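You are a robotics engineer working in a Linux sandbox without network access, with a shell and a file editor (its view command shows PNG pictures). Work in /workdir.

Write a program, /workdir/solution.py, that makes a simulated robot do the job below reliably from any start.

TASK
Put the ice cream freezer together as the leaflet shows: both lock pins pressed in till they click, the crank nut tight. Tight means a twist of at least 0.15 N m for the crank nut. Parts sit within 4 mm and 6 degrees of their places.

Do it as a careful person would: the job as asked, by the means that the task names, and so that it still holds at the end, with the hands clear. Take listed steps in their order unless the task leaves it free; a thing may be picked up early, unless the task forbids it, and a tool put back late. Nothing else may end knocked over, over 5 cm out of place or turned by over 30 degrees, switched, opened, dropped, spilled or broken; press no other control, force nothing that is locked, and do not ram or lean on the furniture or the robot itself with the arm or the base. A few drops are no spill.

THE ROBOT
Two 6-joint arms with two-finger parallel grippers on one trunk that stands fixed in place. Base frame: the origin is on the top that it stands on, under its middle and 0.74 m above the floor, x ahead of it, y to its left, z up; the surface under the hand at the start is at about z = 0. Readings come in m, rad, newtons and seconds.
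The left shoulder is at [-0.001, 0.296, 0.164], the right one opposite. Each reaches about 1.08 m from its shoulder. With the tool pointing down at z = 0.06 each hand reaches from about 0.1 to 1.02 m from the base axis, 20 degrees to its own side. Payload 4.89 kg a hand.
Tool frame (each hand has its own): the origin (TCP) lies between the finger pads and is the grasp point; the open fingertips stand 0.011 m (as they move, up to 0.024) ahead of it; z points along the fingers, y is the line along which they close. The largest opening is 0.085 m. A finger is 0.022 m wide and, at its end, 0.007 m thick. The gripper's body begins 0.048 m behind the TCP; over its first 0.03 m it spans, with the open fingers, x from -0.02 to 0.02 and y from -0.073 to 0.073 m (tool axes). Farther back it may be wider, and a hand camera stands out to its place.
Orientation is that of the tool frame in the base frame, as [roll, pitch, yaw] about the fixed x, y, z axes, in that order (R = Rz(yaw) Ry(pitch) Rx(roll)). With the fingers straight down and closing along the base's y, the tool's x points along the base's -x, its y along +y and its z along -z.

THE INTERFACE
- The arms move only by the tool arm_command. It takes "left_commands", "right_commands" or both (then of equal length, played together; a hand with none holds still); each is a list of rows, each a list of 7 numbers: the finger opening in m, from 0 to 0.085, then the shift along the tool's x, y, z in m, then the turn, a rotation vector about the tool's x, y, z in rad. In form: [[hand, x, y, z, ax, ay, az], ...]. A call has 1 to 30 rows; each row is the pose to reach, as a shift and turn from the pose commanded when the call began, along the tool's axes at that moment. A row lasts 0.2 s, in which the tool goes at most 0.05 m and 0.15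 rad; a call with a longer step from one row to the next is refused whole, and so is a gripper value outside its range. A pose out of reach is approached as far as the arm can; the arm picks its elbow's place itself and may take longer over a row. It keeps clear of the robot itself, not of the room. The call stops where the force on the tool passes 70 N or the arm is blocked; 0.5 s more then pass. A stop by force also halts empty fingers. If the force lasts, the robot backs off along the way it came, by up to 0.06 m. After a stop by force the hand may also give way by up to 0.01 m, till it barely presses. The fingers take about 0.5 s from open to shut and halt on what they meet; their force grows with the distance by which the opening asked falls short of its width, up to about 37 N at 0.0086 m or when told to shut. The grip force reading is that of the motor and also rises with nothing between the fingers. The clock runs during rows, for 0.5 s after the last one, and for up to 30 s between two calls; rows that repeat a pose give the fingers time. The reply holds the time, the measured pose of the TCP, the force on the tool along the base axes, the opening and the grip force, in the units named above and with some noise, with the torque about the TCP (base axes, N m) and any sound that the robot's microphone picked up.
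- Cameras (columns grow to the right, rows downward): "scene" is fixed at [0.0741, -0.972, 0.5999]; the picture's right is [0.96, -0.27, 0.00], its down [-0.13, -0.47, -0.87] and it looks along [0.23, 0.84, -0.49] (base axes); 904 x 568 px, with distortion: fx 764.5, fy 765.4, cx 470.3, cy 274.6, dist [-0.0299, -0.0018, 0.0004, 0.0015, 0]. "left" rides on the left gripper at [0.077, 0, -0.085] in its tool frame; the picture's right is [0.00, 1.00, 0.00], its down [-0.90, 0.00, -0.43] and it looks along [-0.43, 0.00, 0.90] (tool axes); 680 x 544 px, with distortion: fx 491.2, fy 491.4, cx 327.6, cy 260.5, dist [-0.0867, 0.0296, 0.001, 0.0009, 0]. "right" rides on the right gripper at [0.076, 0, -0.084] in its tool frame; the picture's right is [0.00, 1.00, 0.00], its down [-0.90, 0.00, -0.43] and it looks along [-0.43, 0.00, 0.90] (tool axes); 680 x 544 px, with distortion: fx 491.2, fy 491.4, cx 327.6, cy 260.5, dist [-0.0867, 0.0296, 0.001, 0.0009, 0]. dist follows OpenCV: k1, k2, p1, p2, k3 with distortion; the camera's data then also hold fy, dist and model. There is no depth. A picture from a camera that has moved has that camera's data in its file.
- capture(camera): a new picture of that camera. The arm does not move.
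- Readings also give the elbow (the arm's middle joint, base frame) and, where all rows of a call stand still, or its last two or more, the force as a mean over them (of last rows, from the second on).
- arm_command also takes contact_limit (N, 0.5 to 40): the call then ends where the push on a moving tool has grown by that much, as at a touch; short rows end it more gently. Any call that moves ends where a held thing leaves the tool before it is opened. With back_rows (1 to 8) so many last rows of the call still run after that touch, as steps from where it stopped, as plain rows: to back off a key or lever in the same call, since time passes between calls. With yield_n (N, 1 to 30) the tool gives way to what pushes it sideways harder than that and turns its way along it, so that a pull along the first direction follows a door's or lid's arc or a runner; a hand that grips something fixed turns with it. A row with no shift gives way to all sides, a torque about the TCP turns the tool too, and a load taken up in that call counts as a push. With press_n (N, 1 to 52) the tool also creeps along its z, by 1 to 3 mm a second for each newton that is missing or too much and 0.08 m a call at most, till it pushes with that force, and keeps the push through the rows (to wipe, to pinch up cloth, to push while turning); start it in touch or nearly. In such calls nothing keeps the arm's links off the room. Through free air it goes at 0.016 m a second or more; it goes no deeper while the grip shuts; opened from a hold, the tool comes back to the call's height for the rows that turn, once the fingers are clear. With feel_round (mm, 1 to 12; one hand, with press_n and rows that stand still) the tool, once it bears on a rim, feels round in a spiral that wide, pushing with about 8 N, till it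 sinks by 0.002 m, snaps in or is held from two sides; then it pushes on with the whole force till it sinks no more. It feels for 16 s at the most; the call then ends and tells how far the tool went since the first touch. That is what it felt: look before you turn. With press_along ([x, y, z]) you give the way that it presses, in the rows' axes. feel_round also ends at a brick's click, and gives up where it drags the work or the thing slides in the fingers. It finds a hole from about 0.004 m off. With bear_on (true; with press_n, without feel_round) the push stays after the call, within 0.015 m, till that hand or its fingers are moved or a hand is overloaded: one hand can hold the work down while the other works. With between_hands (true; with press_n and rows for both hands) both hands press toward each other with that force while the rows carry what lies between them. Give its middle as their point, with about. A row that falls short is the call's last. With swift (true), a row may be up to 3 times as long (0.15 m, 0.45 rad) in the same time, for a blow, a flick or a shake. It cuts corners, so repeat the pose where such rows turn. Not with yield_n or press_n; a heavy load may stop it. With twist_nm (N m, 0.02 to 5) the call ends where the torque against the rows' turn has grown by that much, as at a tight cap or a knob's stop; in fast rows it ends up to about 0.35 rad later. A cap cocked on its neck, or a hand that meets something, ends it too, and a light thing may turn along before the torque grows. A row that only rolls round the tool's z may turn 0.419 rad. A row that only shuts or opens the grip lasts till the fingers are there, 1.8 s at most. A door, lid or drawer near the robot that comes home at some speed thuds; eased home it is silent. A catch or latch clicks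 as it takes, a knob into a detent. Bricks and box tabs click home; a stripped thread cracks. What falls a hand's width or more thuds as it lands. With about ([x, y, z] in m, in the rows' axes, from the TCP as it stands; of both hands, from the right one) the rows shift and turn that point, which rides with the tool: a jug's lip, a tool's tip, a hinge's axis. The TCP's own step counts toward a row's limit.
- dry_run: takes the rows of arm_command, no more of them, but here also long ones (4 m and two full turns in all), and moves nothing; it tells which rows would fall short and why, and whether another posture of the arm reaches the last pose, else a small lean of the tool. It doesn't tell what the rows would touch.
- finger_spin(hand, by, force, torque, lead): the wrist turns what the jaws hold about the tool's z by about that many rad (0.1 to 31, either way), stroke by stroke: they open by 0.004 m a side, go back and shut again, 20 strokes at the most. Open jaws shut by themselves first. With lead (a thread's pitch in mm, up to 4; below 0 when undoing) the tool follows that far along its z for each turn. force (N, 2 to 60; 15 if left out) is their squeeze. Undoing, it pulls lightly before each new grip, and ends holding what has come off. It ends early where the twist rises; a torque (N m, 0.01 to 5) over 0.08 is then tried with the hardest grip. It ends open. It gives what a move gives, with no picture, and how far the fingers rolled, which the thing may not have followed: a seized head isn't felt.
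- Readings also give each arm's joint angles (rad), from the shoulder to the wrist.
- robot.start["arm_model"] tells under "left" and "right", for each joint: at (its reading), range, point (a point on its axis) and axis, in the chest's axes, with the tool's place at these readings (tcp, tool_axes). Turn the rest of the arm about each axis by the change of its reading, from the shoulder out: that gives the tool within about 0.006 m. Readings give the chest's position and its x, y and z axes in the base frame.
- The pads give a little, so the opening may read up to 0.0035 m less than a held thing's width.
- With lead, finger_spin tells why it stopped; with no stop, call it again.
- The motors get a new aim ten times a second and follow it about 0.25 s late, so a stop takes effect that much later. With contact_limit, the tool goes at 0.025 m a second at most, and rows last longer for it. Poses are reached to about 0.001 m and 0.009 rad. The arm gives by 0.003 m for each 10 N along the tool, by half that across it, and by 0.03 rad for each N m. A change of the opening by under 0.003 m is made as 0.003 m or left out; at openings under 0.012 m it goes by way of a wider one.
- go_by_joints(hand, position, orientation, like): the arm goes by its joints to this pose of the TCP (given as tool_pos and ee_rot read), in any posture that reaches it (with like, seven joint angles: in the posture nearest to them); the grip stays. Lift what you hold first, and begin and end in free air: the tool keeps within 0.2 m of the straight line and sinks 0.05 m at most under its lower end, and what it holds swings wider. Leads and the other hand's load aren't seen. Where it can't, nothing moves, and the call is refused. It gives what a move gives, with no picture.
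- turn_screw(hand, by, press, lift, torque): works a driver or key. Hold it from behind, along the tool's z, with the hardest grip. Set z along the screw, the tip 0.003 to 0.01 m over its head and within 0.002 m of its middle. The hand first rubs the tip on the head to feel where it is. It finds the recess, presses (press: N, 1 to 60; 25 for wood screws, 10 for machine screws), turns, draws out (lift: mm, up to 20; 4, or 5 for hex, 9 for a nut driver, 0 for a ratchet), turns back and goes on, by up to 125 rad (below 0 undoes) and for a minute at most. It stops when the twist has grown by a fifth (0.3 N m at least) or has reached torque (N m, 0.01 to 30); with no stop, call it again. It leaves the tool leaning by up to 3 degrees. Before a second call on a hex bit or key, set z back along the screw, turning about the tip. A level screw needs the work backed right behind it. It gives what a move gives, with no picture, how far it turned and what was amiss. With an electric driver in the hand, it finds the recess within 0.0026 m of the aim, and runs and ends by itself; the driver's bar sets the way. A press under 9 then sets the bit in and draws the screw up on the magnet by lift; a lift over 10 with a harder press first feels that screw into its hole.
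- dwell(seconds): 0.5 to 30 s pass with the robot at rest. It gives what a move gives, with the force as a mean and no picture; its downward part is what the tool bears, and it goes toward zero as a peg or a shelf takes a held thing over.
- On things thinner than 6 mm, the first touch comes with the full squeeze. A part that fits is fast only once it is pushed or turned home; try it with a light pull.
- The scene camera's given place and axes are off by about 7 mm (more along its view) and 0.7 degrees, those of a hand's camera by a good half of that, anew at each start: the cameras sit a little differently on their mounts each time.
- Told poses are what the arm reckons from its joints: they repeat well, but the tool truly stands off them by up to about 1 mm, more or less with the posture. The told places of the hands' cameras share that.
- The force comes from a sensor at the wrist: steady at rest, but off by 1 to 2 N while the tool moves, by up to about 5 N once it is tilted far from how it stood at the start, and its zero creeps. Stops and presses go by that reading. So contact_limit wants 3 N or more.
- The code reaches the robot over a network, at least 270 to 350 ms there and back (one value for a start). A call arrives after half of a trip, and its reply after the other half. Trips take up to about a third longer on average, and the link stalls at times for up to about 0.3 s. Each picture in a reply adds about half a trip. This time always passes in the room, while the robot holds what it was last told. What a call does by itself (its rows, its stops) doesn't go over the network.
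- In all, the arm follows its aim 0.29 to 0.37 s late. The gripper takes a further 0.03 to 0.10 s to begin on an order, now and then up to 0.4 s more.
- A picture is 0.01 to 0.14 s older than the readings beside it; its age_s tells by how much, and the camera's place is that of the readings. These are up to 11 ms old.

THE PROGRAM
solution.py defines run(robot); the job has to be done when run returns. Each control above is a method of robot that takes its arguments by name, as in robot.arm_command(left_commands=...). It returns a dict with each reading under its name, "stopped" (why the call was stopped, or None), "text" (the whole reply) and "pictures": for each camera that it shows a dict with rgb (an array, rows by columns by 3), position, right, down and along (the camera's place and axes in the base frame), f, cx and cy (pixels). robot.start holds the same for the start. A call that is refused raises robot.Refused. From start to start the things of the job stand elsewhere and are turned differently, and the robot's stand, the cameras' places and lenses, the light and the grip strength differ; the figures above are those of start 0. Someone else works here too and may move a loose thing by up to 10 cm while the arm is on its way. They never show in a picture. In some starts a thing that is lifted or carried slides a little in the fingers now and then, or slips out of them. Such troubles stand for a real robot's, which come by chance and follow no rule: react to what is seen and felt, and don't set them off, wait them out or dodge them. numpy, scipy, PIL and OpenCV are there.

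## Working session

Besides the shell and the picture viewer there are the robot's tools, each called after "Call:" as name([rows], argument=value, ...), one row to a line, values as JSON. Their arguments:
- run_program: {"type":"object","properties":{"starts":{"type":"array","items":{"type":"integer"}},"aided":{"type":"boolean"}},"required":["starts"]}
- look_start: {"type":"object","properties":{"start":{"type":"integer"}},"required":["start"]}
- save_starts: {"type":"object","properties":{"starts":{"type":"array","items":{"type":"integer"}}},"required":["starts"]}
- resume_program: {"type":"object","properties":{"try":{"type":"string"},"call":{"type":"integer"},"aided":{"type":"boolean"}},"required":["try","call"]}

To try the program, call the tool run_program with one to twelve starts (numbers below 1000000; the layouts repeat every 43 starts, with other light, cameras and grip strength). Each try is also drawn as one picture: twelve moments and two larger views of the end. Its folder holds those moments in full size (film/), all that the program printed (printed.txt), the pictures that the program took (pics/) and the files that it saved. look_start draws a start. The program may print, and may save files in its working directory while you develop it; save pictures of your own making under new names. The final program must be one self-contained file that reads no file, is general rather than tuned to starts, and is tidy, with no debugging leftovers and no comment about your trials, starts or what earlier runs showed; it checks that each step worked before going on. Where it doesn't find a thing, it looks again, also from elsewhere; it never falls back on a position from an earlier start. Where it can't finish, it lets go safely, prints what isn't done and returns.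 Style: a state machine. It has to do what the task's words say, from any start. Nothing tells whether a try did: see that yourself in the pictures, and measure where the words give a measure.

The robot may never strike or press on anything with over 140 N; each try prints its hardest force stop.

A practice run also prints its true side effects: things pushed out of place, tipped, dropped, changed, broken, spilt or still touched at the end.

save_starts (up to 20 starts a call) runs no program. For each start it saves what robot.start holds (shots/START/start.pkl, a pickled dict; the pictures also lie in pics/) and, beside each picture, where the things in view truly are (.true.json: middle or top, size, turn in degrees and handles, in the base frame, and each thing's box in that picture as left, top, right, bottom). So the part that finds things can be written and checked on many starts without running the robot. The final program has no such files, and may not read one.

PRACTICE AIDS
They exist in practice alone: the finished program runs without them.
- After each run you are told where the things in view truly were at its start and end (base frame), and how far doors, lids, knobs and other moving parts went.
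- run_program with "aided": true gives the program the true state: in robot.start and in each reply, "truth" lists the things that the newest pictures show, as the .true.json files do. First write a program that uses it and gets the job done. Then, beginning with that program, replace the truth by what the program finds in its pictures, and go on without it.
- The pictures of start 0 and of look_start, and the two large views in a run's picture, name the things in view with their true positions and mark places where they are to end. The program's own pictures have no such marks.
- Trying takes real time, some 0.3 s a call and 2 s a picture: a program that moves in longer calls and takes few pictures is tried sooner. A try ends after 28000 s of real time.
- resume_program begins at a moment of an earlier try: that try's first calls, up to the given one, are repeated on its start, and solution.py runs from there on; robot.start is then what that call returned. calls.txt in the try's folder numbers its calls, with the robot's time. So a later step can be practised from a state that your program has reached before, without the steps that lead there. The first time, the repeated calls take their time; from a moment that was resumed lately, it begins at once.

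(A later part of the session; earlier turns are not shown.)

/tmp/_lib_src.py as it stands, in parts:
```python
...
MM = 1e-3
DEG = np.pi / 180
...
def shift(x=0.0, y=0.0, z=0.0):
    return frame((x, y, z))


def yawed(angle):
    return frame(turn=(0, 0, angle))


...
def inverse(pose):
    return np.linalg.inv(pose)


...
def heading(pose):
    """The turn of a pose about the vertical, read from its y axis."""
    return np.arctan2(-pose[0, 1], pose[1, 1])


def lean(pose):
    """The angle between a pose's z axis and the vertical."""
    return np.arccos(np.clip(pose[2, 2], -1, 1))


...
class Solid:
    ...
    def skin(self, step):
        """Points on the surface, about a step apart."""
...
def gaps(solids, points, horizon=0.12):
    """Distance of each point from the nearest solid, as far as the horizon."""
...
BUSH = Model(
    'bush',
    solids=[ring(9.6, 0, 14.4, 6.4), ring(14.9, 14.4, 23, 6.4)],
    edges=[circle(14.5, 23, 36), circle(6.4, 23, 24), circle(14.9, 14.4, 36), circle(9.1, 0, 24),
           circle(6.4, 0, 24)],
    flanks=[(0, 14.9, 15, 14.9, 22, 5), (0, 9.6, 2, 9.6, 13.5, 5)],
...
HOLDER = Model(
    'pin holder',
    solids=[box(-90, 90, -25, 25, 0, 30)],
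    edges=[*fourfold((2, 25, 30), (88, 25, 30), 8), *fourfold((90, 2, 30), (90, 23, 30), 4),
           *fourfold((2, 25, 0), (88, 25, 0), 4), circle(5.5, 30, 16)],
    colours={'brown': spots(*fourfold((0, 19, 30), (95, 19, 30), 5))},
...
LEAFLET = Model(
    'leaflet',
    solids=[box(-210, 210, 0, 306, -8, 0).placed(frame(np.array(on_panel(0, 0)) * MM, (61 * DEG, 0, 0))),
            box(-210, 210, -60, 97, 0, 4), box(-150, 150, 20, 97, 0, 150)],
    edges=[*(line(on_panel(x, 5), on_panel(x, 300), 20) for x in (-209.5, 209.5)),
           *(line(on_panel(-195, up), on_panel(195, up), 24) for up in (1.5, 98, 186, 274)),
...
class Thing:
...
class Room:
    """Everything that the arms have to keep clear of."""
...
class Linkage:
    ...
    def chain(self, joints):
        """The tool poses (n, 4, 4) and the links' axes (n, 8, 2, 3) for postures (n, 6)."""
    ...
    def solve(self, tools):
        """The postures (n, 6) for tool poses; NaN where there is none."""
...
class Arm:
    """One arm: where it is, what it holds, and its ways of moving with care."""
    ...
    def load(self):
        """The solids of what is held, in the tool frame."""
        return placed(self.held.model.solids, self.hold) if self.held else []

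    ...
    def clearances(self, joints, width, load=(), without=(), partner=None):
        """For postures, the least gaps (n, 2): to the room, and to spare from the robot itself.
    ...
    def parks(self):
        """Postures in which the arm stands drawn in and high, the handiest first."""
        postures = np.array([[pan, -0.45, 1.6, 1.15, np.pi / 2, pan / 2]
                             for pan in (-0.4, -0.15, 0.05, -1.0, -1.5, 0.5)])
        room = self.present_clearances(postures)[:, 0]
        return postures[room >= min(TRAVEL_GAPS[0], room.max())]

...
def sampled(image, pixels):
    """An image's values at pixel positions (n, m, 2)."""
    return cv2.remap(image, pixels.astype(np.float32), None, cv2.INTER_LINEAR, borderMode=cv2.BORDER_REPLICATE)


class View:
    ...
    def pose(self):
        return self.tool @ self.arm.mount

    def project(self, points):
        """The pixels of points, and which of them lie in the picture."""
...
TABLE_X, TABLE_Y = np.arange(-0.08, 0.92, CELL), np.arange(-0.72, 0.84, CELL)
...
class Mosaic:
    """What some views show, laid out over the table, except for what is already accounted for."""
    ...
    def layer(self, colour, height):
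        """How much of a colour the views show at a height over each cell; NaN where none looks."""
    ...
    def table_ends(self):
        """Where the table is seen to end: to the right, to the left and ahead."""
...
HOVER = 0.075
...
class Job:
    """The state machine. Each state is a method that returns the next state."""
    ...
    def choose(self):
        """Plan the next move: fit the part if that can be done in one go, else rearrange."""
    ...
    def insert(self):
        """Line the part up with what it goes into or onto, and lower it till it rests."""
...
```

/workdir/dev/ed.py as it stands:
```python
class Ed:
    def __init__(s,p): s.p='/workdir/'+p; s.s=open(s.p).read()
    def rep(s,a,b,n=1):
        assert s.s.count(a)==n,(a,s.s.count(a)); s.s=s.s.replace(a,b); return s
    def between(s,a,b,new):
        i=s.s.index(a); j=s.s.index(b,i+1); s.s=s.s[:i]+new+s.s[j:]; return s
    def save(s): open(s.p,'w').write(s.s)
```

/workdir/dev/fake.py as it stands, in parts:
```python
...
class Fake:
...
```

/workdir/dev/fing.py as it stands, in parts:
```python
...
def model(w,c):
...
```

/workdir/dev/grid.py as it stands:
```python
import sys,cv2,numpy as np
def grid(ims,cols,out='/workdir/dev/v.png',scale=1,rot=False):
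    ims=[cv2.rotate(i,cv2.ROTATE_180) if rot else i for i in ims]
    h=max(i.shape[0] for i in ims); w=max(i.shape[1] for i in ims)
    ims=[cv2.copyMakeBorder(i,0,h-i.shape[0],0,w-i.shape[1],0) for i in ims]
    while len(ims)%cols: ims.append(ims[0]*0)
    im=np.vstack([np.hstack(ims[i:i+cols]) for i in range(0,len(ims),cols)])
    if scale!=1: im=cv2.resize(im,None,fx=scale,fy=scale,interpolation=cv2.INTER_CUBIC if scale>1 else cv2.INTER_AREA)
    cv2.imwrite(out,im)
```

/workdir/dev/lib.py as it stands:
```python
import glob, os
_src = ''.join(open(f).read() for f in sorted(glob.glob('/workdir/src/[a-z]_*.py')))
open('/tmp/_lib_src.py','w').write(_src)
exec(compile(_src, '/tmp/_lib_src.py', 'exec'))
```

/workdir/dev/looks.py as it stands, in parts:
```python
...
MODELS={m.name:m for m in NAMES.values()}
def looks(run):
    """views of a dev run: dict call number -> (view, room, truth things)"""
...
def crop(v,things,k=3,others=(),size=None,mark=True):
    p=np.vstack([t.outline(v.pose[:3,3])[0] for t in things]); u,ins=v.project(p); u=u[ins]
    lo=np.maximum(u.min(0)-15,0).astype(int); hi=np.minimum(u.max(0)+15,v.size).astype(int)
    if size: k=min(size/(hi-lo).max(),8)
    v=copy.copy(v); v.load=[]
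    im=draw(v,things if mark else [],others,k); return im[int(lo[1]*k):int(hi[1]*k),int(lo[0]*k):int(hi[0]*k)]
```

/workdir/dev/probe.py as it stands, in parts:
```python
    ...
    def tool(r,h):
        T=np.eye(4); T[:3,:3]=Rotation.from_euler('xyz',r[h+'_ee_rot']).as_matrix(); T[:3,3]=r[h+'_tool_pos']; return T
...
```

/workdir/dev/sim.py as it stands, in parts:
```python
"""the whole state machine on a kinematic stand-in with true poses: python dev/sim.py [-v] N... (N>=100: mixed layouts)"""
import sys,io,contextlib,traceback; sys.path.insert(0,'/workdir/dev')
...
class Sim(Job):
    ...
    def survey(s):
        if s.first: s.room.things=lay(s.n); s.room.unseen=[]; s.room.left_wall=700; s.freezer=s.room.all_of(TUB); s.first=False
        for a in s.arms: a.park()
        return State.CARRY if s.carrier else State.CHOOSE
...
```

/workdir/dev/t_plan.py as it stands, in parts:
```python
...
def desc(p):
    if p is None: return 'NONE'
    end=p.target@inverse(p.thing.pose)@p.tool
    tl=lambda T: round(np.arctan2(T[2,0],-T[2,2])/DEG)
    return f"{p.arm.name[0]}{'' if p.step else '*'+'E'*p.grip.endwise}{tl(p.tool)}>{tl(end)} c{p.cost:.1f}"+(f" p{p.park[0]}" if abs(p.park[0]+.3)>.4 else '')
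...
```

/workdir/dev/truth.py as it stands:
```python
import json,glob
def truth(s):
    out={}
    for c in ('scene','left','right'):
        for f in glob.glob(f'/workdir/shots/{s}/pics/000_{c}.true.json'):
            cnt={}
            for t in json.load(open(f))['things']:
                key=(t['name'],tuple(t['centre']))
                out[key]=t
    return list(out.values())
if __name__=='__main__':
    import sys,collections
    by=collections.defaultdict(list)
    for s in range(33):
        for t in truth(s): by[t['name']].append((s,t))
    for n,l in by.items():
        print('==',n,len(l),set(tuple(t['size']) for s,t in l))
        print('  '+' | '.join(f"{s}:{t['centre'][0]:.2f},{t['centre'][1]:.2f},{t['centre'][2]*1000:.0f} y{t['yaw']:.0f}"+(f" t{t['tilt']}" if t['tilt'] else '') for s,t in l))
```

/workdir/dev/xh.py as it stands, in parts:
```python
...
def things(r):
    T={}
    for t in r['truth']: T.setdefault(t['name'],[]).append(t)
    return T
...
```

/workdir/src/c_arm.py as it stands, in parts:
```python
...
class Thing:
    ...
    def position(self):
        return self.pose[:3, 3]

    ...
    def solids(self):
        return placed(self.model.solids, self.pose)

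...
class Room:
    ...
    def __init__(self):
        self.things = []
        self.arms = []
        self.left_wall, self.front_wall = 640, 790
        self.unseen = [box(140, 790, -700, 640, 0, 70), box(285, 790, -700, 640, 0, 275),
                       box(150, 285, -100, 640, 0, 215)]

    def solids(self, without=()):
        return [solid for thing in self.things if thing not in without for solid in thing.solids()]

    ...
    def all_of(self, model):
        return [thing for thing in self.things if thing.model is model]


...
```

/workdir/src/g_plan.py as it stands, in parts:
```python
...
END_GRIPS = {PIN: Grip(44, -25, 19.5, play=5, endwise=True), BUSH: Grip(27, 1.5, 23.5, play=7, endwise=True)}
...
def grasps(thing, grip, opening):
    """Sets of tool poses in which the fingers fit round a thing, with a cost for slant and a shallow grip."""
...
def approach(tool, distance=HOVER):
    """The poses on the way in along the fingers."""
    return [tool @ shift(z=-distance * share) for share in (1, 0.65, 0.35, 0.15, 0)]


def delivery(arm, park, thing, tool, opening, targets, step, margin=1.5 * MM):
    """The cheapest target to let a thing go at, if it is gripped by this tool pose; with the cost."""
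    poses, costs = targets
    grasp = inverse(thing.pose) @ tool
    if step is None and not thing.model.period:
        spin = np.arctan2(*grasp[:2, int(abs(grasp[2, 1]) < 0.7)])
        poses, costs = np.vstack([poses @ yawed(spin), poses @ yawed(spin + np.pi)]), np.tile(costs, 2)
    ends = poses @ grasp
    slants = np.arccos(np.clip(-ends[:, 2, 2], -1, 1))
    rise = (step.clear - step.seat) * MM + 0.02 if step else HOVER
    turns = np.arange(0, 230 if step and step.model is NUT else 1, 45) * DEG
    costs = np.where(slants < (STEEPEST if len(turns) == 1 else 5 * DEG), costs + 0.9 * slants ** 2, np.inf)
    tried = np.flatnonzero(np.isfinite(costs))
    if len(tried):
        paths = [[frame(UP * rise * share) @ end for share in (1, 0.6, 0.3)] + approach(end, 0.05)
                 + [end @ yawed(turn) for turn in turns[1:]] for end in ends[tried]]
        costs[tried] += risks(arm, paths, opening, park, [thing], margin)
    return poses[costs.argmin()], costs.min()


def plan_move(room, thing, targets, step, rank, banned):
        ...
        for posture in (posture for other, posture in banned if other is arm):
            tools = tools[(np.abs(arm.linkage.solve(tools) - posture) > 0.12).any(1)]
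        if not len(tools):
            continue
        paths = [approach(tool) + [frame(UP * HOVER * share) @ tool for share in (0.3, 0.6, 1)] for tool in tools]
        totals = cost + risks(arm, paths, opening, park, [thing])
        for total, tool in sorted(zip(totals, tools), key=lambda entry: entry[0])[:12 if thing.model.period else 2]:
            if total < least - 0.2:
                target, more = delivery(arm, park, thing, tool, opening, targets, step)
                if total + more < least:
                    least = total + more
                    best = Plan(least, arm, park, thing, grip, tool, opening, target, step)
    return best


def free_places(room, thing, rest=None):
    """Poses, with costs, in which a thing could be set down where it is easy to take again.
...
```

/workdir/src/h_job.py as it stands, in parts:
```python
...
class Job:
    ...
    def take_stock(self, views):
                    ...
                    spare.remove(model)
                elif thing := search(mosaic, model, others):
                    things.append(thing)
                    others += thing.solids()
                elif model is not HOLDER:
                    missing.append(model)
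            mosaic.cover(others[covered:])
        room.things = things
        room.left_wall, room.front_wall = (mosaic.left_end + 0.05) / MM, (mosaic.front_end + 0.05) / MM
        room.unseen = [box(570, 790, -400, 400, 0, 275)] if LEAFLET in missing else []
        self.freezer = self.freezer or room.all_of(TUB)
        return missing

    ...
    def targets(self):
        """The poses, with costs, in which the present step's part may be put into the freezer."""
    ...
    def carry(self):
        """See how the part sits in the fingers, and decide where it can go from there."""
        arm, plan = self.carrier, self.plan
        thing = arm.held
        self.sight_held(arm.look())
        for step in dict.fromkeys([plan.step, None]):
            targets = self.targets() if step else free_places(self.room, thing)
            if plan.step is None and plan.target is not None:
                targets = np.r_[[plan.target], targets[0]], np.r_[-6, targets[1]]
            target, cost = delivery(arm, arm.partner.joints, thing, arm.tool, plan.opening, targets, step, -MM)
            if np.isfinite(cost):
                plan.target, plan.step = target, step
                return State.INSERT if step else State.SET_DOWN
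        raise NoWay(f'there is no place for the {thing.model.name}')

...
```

View /workdir/runs/035_start4/film.png

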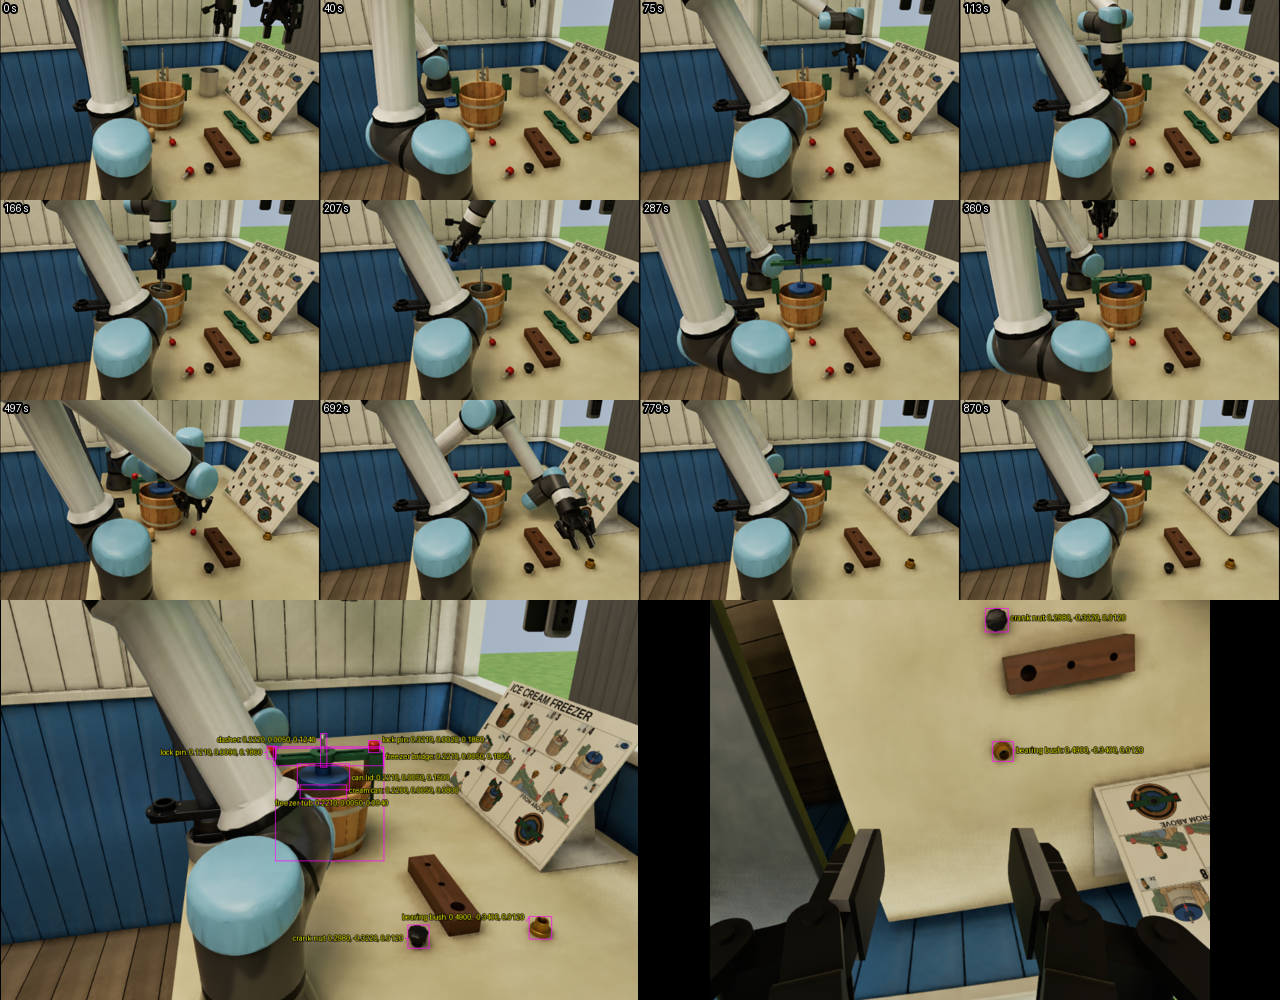

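```bash
cd /workdir && export OMP_NUM_THREADS=1 OPENBLAS_NUM_THREADS=1 && cat > dev/st.py <<'EOF'
import sys; sys.path.insert(0,'/workdir/dev')
from looks import *
from t_plan import desc
def job(run,n):
    """a Job as it stood at a CHOOSE of a dev run, on the stand-in"""
    d=glob.glob(f'/workdir/runs/{run}*')[0]; S=pickle.load(open(d+'/states.pkl','rb'))[n]
    f=Fake(int(d.split('start')[-1])%43%33); pics=f.start.get('pictures'); f.start={**S['start'],'pictures':pics}
    j=Job.__new__(Job); j.robot=f; j.room=R=Room(); j.arms=[Arm(f,h,R) for h in('left','right')]
    j.done=S['done']; R.left_wall,R.front_wall=S['walls']; R.unseen=[]; j.banned=[]; j.effort=0; j.plan=None
    R.things=[Thing(MODELS[a],b) for a,b in S['things']]; j.freezer=[R.things[i] for i in S['freezer']]
    for a in j.arms:
        a.joints=np.array([-.4,-.45,1.6,1.15,np.pi/2,-.2]); a.tool=a.linkage.chain(a.joints)[0][0]
    return j
EOF
cat > dev/x24.py <<'EOF'
import sys; sys.path.insert(0,'/workdir/dev')
from st import *
np.set_printoptions(precision=3,suppress=True)
j=job('035_start4',437); j.choose(); p=j.plan; print(desc(p)); T=p.tool@shift(z=-HOVER); print(T); q=p.arm.linkage.solve(T); print(q); print(p.arm.linkage.chain(q)[1][0].reshape(-1,6)); print(p.arm.clearances(q,.044,(),[p.thing],p.park))
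print([(t.model.name,t.position) for t in j.room.things])
EOF
python dev/x24.py; cat dev/fake.py; grep -n "" runs/035_start4/calls.txt | sed -n '1,4p'; ls runs/035_start4/pics | tail -8
```

```text
r*60>-30 c6.0
[[-0.5   -0.    -0.866  0.567]
 [-0.     1.    -0.    -0.34 ]
 [ 0.866  0.    -0.5    0.061]
 [ 0.     0.     0.     1.   ]]
[[-0.076  0.825  1.234  1.014  1.636 -0.038]]
[[ 0.06  -0.42   0.     0.06  -0.42   0.184]
 [ 0.063 -0.382  0.164  0.072 -0.262  0.164]
 [ 0.07  -0.282  0.164  0.382 -0.306  0.452]
 [ 0.373 -0.417  0.452  0.383 -0.297  0.452]
 [ 0.372 -0.437  0.452  0.717 -0.463  0.268]
 [ 0.716 -0.476  0.268  0.727 -0.336  0.268]
 [ 0.722 -0.336  0.277  0.777 -0.34   0.182]
 [ 0.794 -0.34   0.192  0.673 -0.34   0.122]]
[[0.018 0.019]]
[('tub', array([0.221, 0.005, 0.001])), ('cream can', array([0.221, 0.005, 0.017])), ('dasher', array([0.222, 0.004, 0.021])), ('lid', array([0.22 , 0.005, 0.136])), ('bridge', array([0.221, 0.005, 0.177])), ('lock pin', array([0.12 , 0.008, 0.189])), ('lock pin', array([0.32 , 0.001, 0.189])), ('leaflet', array([ 0.683,  0.009, -0.001])), ('pin holder', array([ 0.375, -0.23 , -0.001])), ('bush', array([ 0.491, -0.34 ,  0.021])), ('crank', array([ 0.088, -0.163, -0.   ])), ('crank nut', array([ 0.298, -0.322, -0.002]))]
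"""kinematic stand-in for the robot, for offline planner tests"""
from lib import *
import pickle
class Fake:
    class Refused(Exception): pass
    def __init__(s,n):
        s.start=pickle.load(open(f'/workdir/shots/{n}/start.pkl','rb')); s.K={h:Linkage(s.start,h) for h in('left','right')}
        s.q={h:np.delete(s.start[h+'_joint angles'],2) for h in s.K}; s.w={h:.085 for h in s.K}; s.calls=0; s.rows=0
    def reply(s):
        r={'stopped':None,'text':'every row is in reach'}
        for h in s.K:
            T=s.K[h].chain(s.q[h])[0][0]
            r.update({h+'_tool_pos':T[:3,3],h+'_ee_rot':Rotation.from_matrix(T[:3,:3]).as_euler('xyz'),h+'_joint angles':np.insert(s.q[h],2,0),h+'_width':s.w[h],h+'_ft_force':[0,0,0],h+'_torque':[0,0,0]})
        return r
    def dry_run(s,**k): return s.reply()
    def arm_command(s,**k):
        for h in s.K:
            rows=k.get(h+'_commands')
            if rows:
                R=np.array(rows); assert len(R)<=30
                P=np.array([np.eye(4)]+[frame(r[1:4],r[4:]) for r in R]); assert rows_between(P,.05*.11/.15)/len(R)<.15/.11+1e-6 or not R[:,1:6].any(),rows_between(P,.05)/len(R)
                q=s.K[h].solve(s.K[h].chain(s.q[h])[0][0]@P[-1])[0]; assert not np.isnan(q).any(); s.q[h]=q; s.w[h]=R[-1,0]; s.calls+=1; s.rows+=len(R)
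        return s.reply()
1:1 0.3 s dry_run
2:2 3.5 s arm_command
3:3 3.9 s dry_run
4:4 7.1 s arm_command
509_right.json
509_right.png
513_right.json
513_right.png
516_right.json
516_right.png
521_right.json
521_right.png
```

```bash
cd /workdir && export OMP_NUM_THREADS=1 OPENBLAS_NUM_THREADS=1 && python - <<'EOF'
import pickle,glob
for d in sorted(glob.glob('runs/03[0-5]*'))+sorted(glob.glob('runs/02[5-9]*')):
    try: S=pickle.load(open(d+'/states.pkl','rb')); print(d,{n:tuple(round(x) for x in s['walls']) for n,s in S.items()}.values().__repr__()[:200])
    except Exception as e: pass
EOF
cat dev/data.py | head -50; cat > dev/x25.py <<'EOF'
import sys; sys.path.insert(0,'/workdir/dev')
from looks import *
V=looks(sys.argv[1]); ns=[n for n in V if n<27]; vs=[V[n] for n in ns]; m=Mosaic(vs); print(m.table_ends())
cells=np.stack(np.broadcast_arrays(TABLE_X[:,None],TABLE_Y,0),-1); tot=0;w=0
for v in vs:
    px,ins=v.project(cells); tot=tot+ins[...,None]*sampled(v.image,px); w=w+ins[...,None]
im=(tot/np.maximum(w,1))[::-1,::-1,::-1]; t=np.nan_to_num(m.layer('table',0),nan=.5)[::-1,::-1]*255
cv2.imwrite('/workdir/dev/v.png',cv2.resize(np.vstack([im,np.dstack([t]*3)]).astype(np.uint8),None,fx=2.4,fy=2.4))
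EOF
python dev/x25.py 035_start4
```

```text
runs/032_start68 dict_values([(778, 862), (778, 862), (778, 862), (778, 862), (778, 862), (778, 862), (778, 862), (778, 862), (778, 862)])
runs/033_start68 dict_values([(778, 862)])
runs/034_start68 dict_values([(778, 862)])
runs/035_start20 dict_values([(730, 882), (730, 882), (730, 882), (730, 882), (730, 882), (730, 882), (730, 882), (730, 882), (730, 894), (730, 894)])
runs/035_start4 dict_values([(730, 862), (730, 862), (730, 862), (730, 862), (730, 862), (730, 862), (730, 862), (730, 862), (730, 862), (730, 862), (730, 862), (730, 862)])
runs/029_start3 dict_values([(682, 862)])
import sys,time,glob; sys.path.insert(0,'/workdir/dev')
from fake import *
from grid import grid
from truth import truth
np.set_printoptions(precision=2,suppress=True,linewidth=160)
NAMES={'freezer tub':TUB,'cream can':CAN,'dasher':DASHER,'can lid':LID,'freezer bridge':BRIDGE,'bearing bush':BUSH,'lock pin':PIN,'freezer crank':CRANK,'crank nut':NUT,'leaflet':LEAFLET,'pin holder':HOLDER}
MID={TUB:93.5,CAN:64,DASHER:104,LID:15,BRIDGE:9,BUSH:11.5,PIN:-2.5,CRANK:26,NUT:12,LEAFLET:133,HOLDER:15}
def true_thing(t):
    m=NAMES[t['name']]; yaw=t['yaw']*DEG; tilt=t['tilt']*DEG
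    if m is PIN and tilt>1: yaw+=np.pi
    if m is BUSH and 1<tilt<2: yaw+=np.pi
    P=shift(*t['centre'])@yawed(yaw)@pitched(tilt)@shift(-.0373*(m is CRANK),0,-MID[m]*MM)
    if t['tilt']==0: P[2,3]=t['foot_top_z'][0]
    return Thing(m,P)
def uniq(ts):
    out=[]
    for t in ts:
        if t['name'] in NAMES and not any(o['name']==t['name'] and np.linalg.norm(np.subtract(o['centre'],t['centre']))<.004 for o in out): out.append(t)
    return out
SETS={int(f.split('start')[1].split('/')[0]):f for f in sorted(glob.glob('/workdir/runs/*/survey.pkl')) if '/023_' not in f}
class Rb: pass
def load(n,cal=True):
    out,st,tr=pickle.load(open(SETS[n],'rb')); rb=Rb(); rb.start=st; room=Room(); A={h:Arm(rb,h,room) for h in('left','right')}
    first={h:View(st['pictures'][h],A[h]) for h in A}; views=[]
    for h,pic,r in out:
        for a in A.values(): a.read(r)
        views.append(View(pic,A[h]))
    ms=[calibrate(a,[v for v in views if v.arm is a]+[first[h]]) for h,a in A.items()] if cal else None
    return room,views,[true_thing(t) for t in uniq(tr)],ms,(out,st)
def draw(view,things,others=(),k=1,col=(0,0,255),im=None):
    if im is None: im=cv2.resize(view.image[...,::-1].astype(np.uint8),None,fx=k,fy=k,interpolation=cv2.INTER_CUBIC)
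    sol=list(others)+[s for t in things for s in t.solids()]
    for t in things:
        p,_=t.outline(view.pose[:3,3]); p=p[view.shows(p,sol)]
        for u in view.project(p)[0]: cv2.circle(im,tuple(((u+.5)*k-.5).round().astype(int)),1,col,-1)
    return im
(np.float64(-0.6199999999999999), np.float64(0.6800000000000013), np.float64(0.8120000000000008))
```

View /workdir/dev/v.png

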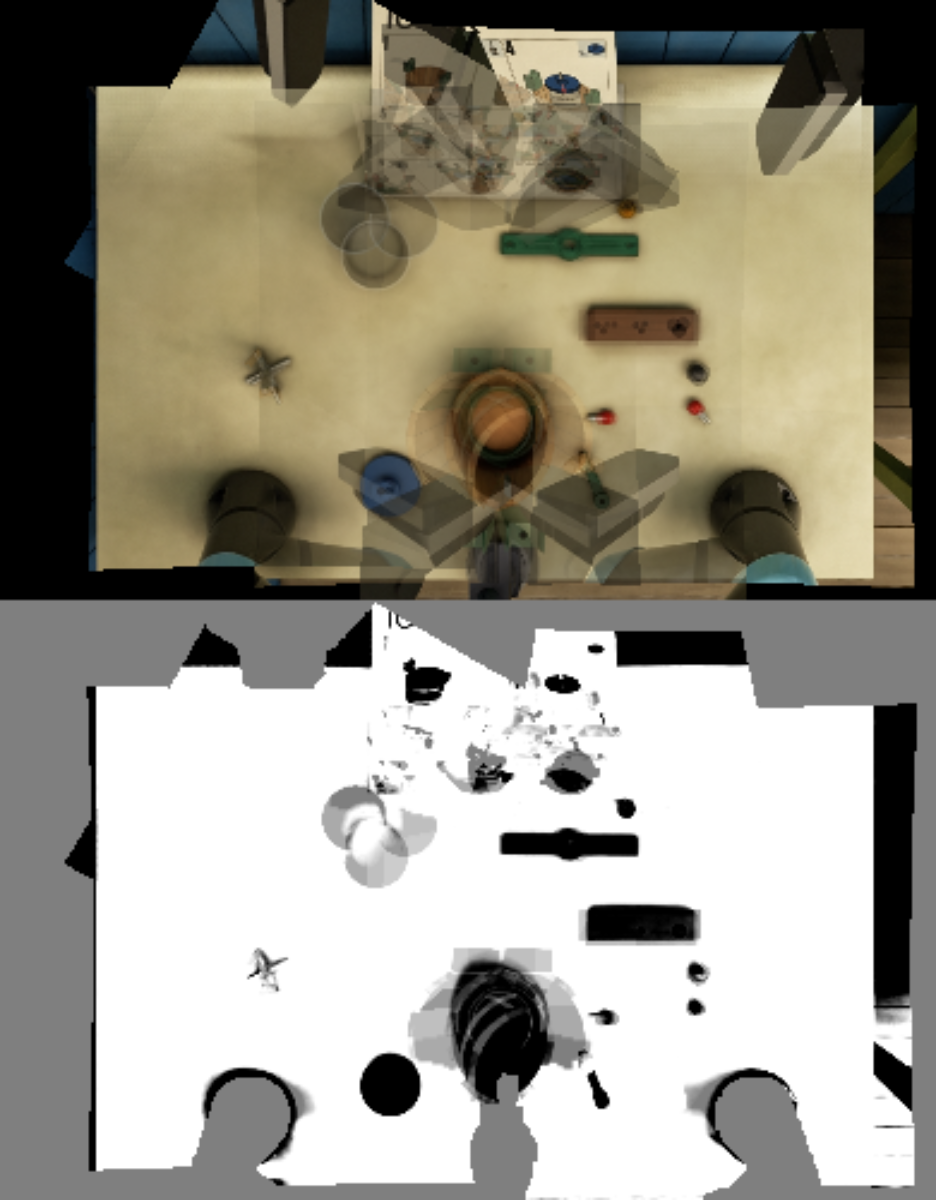

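```bash
cd /workdir && export OMP_NUM_THREADS=1 OPENBLAS_NUM_THREADS=1 && cat > dev/x26.py <<'EOF'
import sys; sys.path.insert(0,'/workdir/dev')
from looks import *
V=looks('035_start4'); print({n:(v.arm.name[0],v.pose[:3,3].round(2).tolist()) for n,v in V.items() if n<27 or n>403})
a=cv2.imread('/workdir/runs/035_start4/film/09_692s.png'); print(a.shape)
ns=[n for n in V if n<27]
grid([a]+[V[n].image[...,::-1].astype(np.uint8) for n in (ns[3],410,440)],2)
EOF
python dev/x26.py; cat dev/grid.py
```

```text
{7: ('l', [0.54, 0.22, 0.56]), 10: ('l', [0.36, 0.38, 0.56]), 13: ('l', [0.33, 0.1, 0.56]), 18: ('r', [0.54, -0.22, 0.56]), 21: ('r', [0.36, -0.38, 0.56]), 24: ('r', [0.33, -0.1, 0.56]), 410: ('r', [0.49, -0.34, 0.3]), 418: ('l', [0.54, 0.22, 0.56]), 421: ('l', [0.36, 0.38, 0.56]), 424: ('l', [0.33, 0.1, 0.56]), 429: ('r', [0.54, -0.22, 0.56]), 432: ('r', [0.36, -0.38, 0.56]), 435: ('r', [0.33, -0.1, 0.56]), 440: ('r', [0.49, -0.34, 0.29]), 448: ('l', [0.54, 0.22, 0.56]), 451: ('l', [0.36, 0.38, 0.56]), 454: ('l', [0.33, 0.1, 0.56]), 459: ('r', [0.54, -0.22, 0.56]), 462: ('r', [0.36, -0.38, 0.56]), 465: ('r', [0.33, -0.1, 0.56]), 470: ('r', [0.49, -0.34, 0.29])}
(400, 640, 3)
import sys,cv2,numpy as np
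def grid(ims,cols,out='/workdir/dev/v.png',scale=1,rot=False):
    ims=[cv2.rotate(i,cv2.ROTATE_180) if rot else i for i in ims]
    h=max(i.shape[0] for i in ims); w=max(i.shape[1] for i in ims)
    ims=[cv2.copyMakeBorder(i,0,h-i.shape[0],0,w-i.shape[1],0) for i in ims]
    while len(ims)%cols: ims.append(ims[0]*0)
    im=np.vstack([np.hstack(ims[i:i+cols]) for i in range(0,len(ims),cols)])
    if scale!=1: im=cv2.resize(im,None,fx=scale,fy=scale,interpolation=cv2.INTER_CUBIC if scale>1 else cv2.INTER_AREA)
    cv2.imwrite(out,im)
```

View /workdir/dev/v.png

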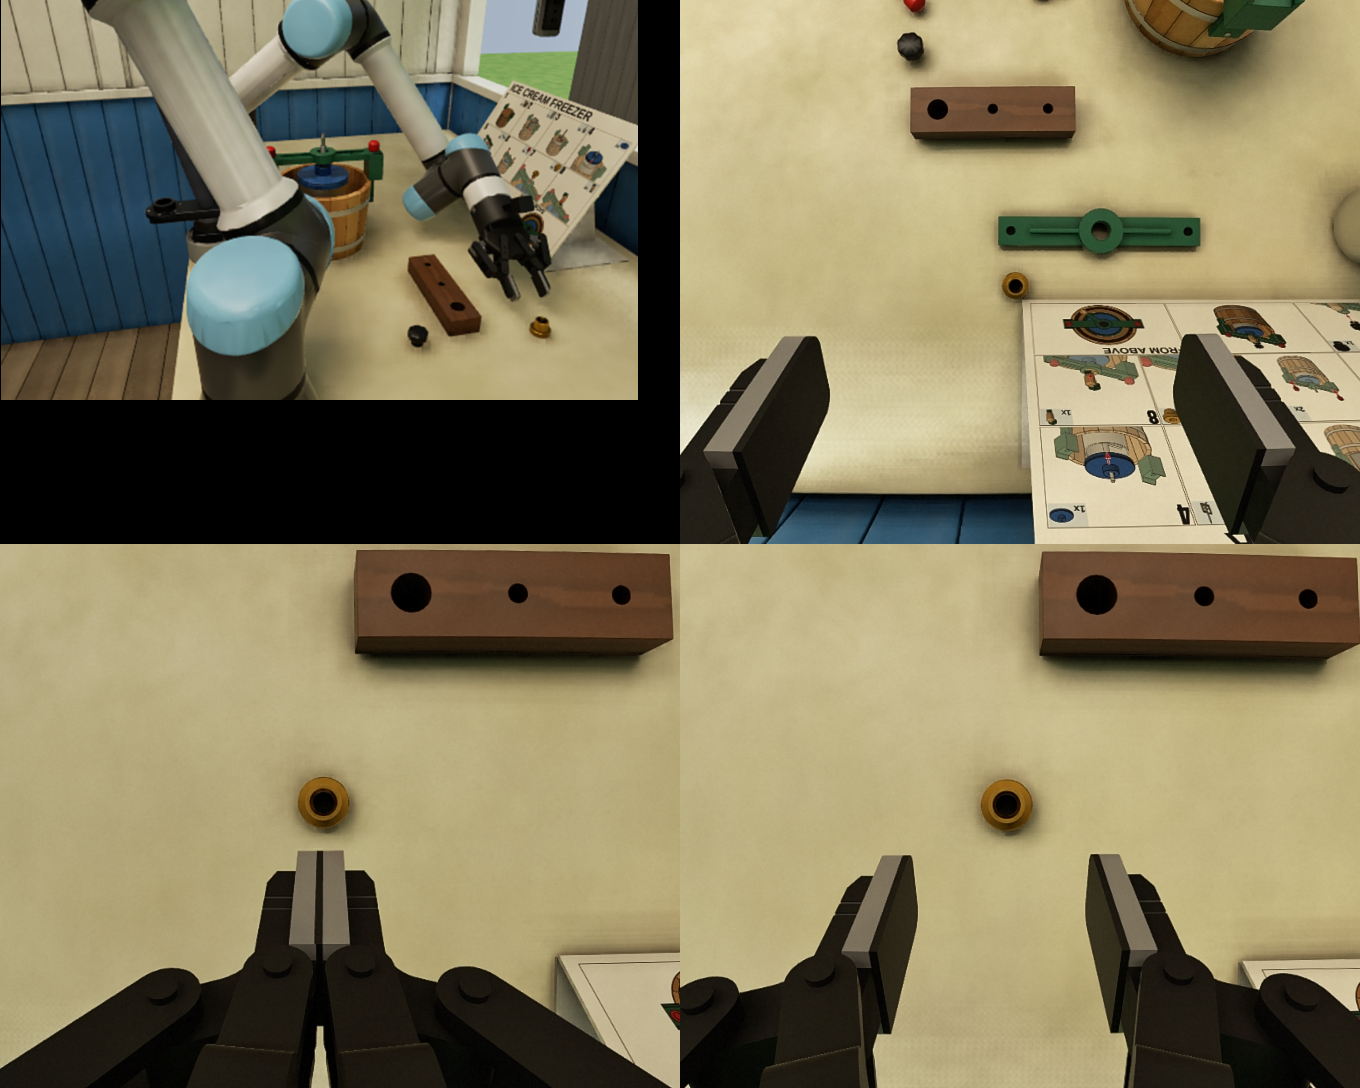

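```bash
cd /workdir && export OMP_NUM_THREADS=1 OPENBLAS_NUM_THREADS=1 && cat > dev/x27.py <<'EOF'
import sys,json; sys.path.insert(0,'/workdir/dev')
from data import *
n=sys.argv[1]; ims=[]
for h in ('scene','right'):
    c=json.load(open(f'/workdir/shots/{n}/pics/000_{h}.json')); im=cv2.imread(f'/workdir/shots/{n}/pics/000_{h}.png'); ims.append(im)
print(c.keys())
a=cv2.resize(ims[0][0:420,480:904],None,fx=2.2,fy=2.2,interpolation=cv2.INTER_CUBIC)
grid([a,ims[1]],2)
EOF
python dev/x27.py 4
```

```text
dict_keys(['position', 'right', 'down', 'along', 'f', 'cx', 'cy', 'fy', 'dist', 'model', 'age_s'])
```

View /workdir/dev/v.png

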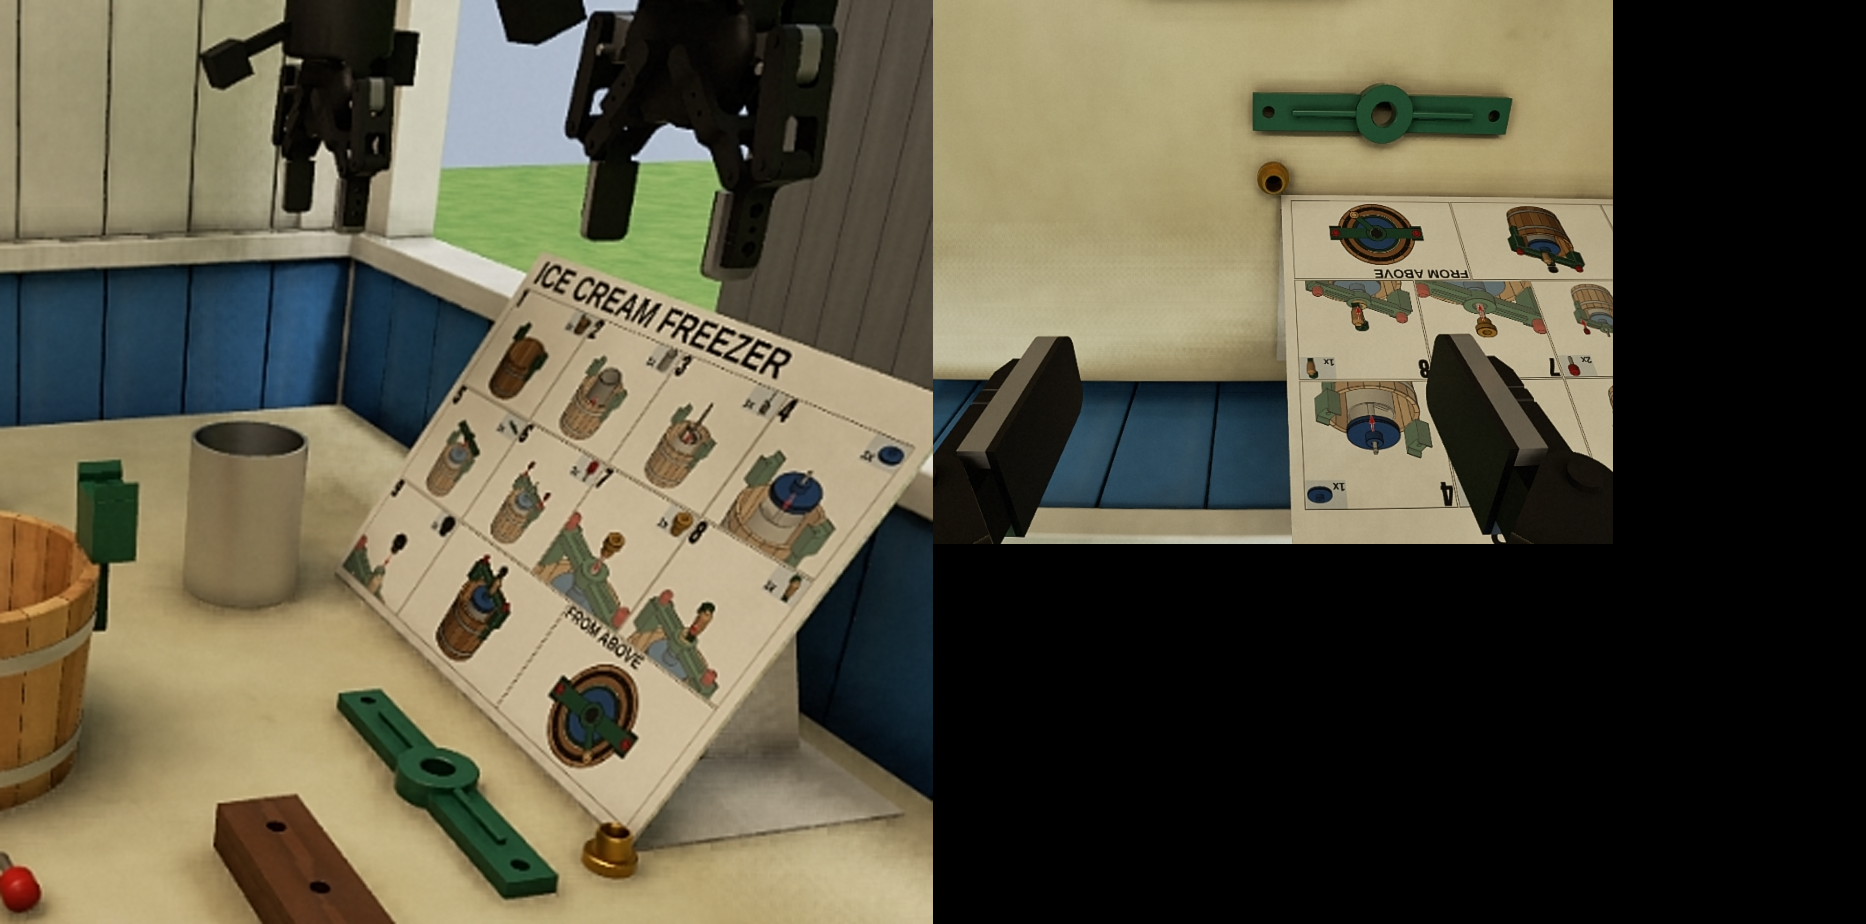

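```bash
cd /workdir && export OMP_NUM_THREADS=1 OPENBLAS_NUM_THREADS=1 && cat > dev/x28.py <<'EOF'
import sys,json; sys.path.insert(0,'/workdir/dev')
from data import *
np.set_printoptions(precision=3)
def ray(h,u,v,n=4):
    c=json.load(open(f'/workdir/shots/{n}/pics/000_{h}.json')); K=np.array([[c['f'],0,c['cx']],[0,c['fy'],c['cy']],[0,0,1]])
    x,y=cv2.undistortPoints(np.array([[[u,v]]],float),K,np.array(c['dist'],float))[0,0]
    return np.array(c['position']),x*np.array(c['right'])+y*np.array(c['down'])+np.array(c['along'])
z=lambda u,v:(480+u/2.2,v/2.2)
def tri(r,s):
    (p,d),(q,e)=ray('right',*r),ray('scene',*z(*s)); t=np.linalg.solve(np.array([d[[0,2]],-e[[0,2]]]).T,(q-p)[[0,2]]); return q+t[1]*e
print('table edge',tri((217,381),(380,428)))
print('sill low',tri((217,509),(440,303)),tri((217,509),(400,281)))
print('sill top',tri((217,536),(440,279)))
q,e=ray('scene',*z(338,405)); print('corner on table',q-e*q[2]/e[2])
q,e=ray('scene',*z(352,258)); print([(q+e*(x-q[0])/e[0]) for x in (.80,.82,.85,.88)])
q,e=ray('scene',*z(338,405)); print([(q+e*(x-q[0])/e[0]) for x in (.80,.82,.85,.88)])
EOF
python dev/x28.py
```

```text
table edge [0.781 0.527 0.032]
sill low [0.803 0.476 0.174] [0.791 0.538 0.183]
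sill top [0.813 0.498 0.193]
corner on table [0.824 0.715 0.   ]
[array([0.8  , 0.669, 0.182]), array([0.82 , 0.709, 0.173]), array([0.85 , 0.77 , 0.161]), array([0.88 , 0.831, 0.148])]
[array([0.8  , 0.666, 0.016]), array([0.82 , 0.707, 0.003]), array([ 0.85 ,  0.767, -0.017]), array([ 0.88 ,  0.828, -0.036])]
```

```bash
cd /workdir && export OMP_NUM_THREADS=1 OPENBLAS_NUM_THREADS=1 && pkill -f dev/sim.py; python - <<'EOF'
import sys; sys.path.insert(0,'dev')
from ed import Ed
e=Ed('src/g_plan.py')
e.rep('''    poses, costs = targets
    grasp = inverse(thing.pose) @ tool
    if step is None and not thing.model.period:
        spin = np.arctan2(*grasp[:2, int(abs(grasp[2, 1]) < 0.7)])
        poses, costs = np.vstack([poses @ yawed(spin), poses @ yawed(spin + np.pi)]), np.tile(costs, 2)
    ends = poses @ grasp
''','''    poses, costs = targets
    ends = poses @ inverse(thing.pose) @ tool
''')
e.rep('''def delivery(''','''def spun(targets, thing, tool):
    """Targets on the table, with a round thing spun such that the hand need not lean sideways."""
    if thing.model.period:
        return targets
    poses, costs = targets
    grasp = inverse(thing.pose) @ tool
    spin = np.arctan2(*grasp[:2, int(abs(grasp[2, 1]) < 0.7)])
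    return np.vstack([poses @ yawed(spin), poses @ yawed(spin + np.pi)]), np.tile(costs, 2)


def delivery(''')
e.rep("""                target, more = delivery(arm, park, thing, tool, opening, targets, step)
""","""                options = targets if step else spun(targets, thing, tool)
                target, more = delivery(arm, park, thing, tool, opening, options, step)
""".replace('options','goals'))
e.save()
Ed('src/h_job.py').rep("self.targets() if step else free_places(self.room, thing)","self.targets() if step else spun(free_places(self.room, thing), thing, arm.tool)").rep("(mosaic.left_end + 0.05) / MM, (mosaic.front_end + 0.05) / MM","mosaic.left_end / MM - 20, mosaic.front_end / MM - 20").save()
Ed('src/c_arm.py').rep("= 640, 790","= 560, 720").save()
Ed('dev/sim.py').rep("s.room.left_wall=700;","s.room.left_wall=max(560,max(t.position[1] for t in s.room.things)/MM+100); s.room.front_wall=s.room.all_of(LEAFLET)[0].position[0]/MM+100;").save()
EOF
cat > dev/x24.py <<'EOF'
import sys; sys.path.insert(0,'/workdir/dev')
from st import *
np.set_printoptions(precision=3,suppress=True)
j=job('035_start20',321); room=j.room; L,R=j.arms; b=room.all_of(BUSH)[0]; tl=lambda T: round(np.arctan2(T[2,0],-T[2,2])/DEG)
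print([(t.model.name,t.position,round(heading(t.pose)/DEG),round(lean(t.pose)/DEG)) for t in j.room.things[7:]])
print(gaps(room.all_of(HOLDER)[0].solids(),np.vstack([s.skin(.003) for s in b.solids()])).min())
g=END_GRIPS[BUSH]
for op in (.041,.034):
    out=[]
    for tools,c in grasps(b,g,op):
        for t in tools:
            P=np.array(approach(t)); q=R.linkage.solve(P); cl=R.clearances(q,op,(),[b],L.parks()[0]).min(0)
            out.append((round(min(cl[0],cl[1]+.015)*1e3,1),tl(t),round(c,1)))
    print(op,sorted(out,reverse=True)[:5])
V=looks('035_start20'); ns=[n for n in V if n<27][3:]
grid([crop(V[n],[b],size=300,others=room.solids([b]),mark=m) for m in (0,1) for n in ns],3)
EOF
python dev/x24.py | sed 's/np.float64//g'
```

```text
[('bush', array([ 0.361, -0.317,  0.007]), -130, 69), ('crank', array([ 0.215, -0.286,  0.   ]), 74, 0), ('lock pin', array([ 0.229, -0.062,  0.188]), 27, 0), ('lock pin', array([0.307, 0.122, 0.189]), 47, 0), ('crank nut', array([ 0.228, -0.362, -0.001]), 36, 0)]
0.0022264337946040387
0.041 [((-11.3), 15, (4.5)), ((-11.3), -15, (4.5)), ((-11.6), 0, (3.8)), ((-11.6), 0, (3.8)), ((-11.7), 0, (3.2))]
0.034 [((-10.0), 0, (3.8)), ((-10.0), 0, (3.8)), ((-10.0), 0, (3.1)), ((-10.0), 0, (3.1)), ((-10.0), 0, (2.7))]
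```

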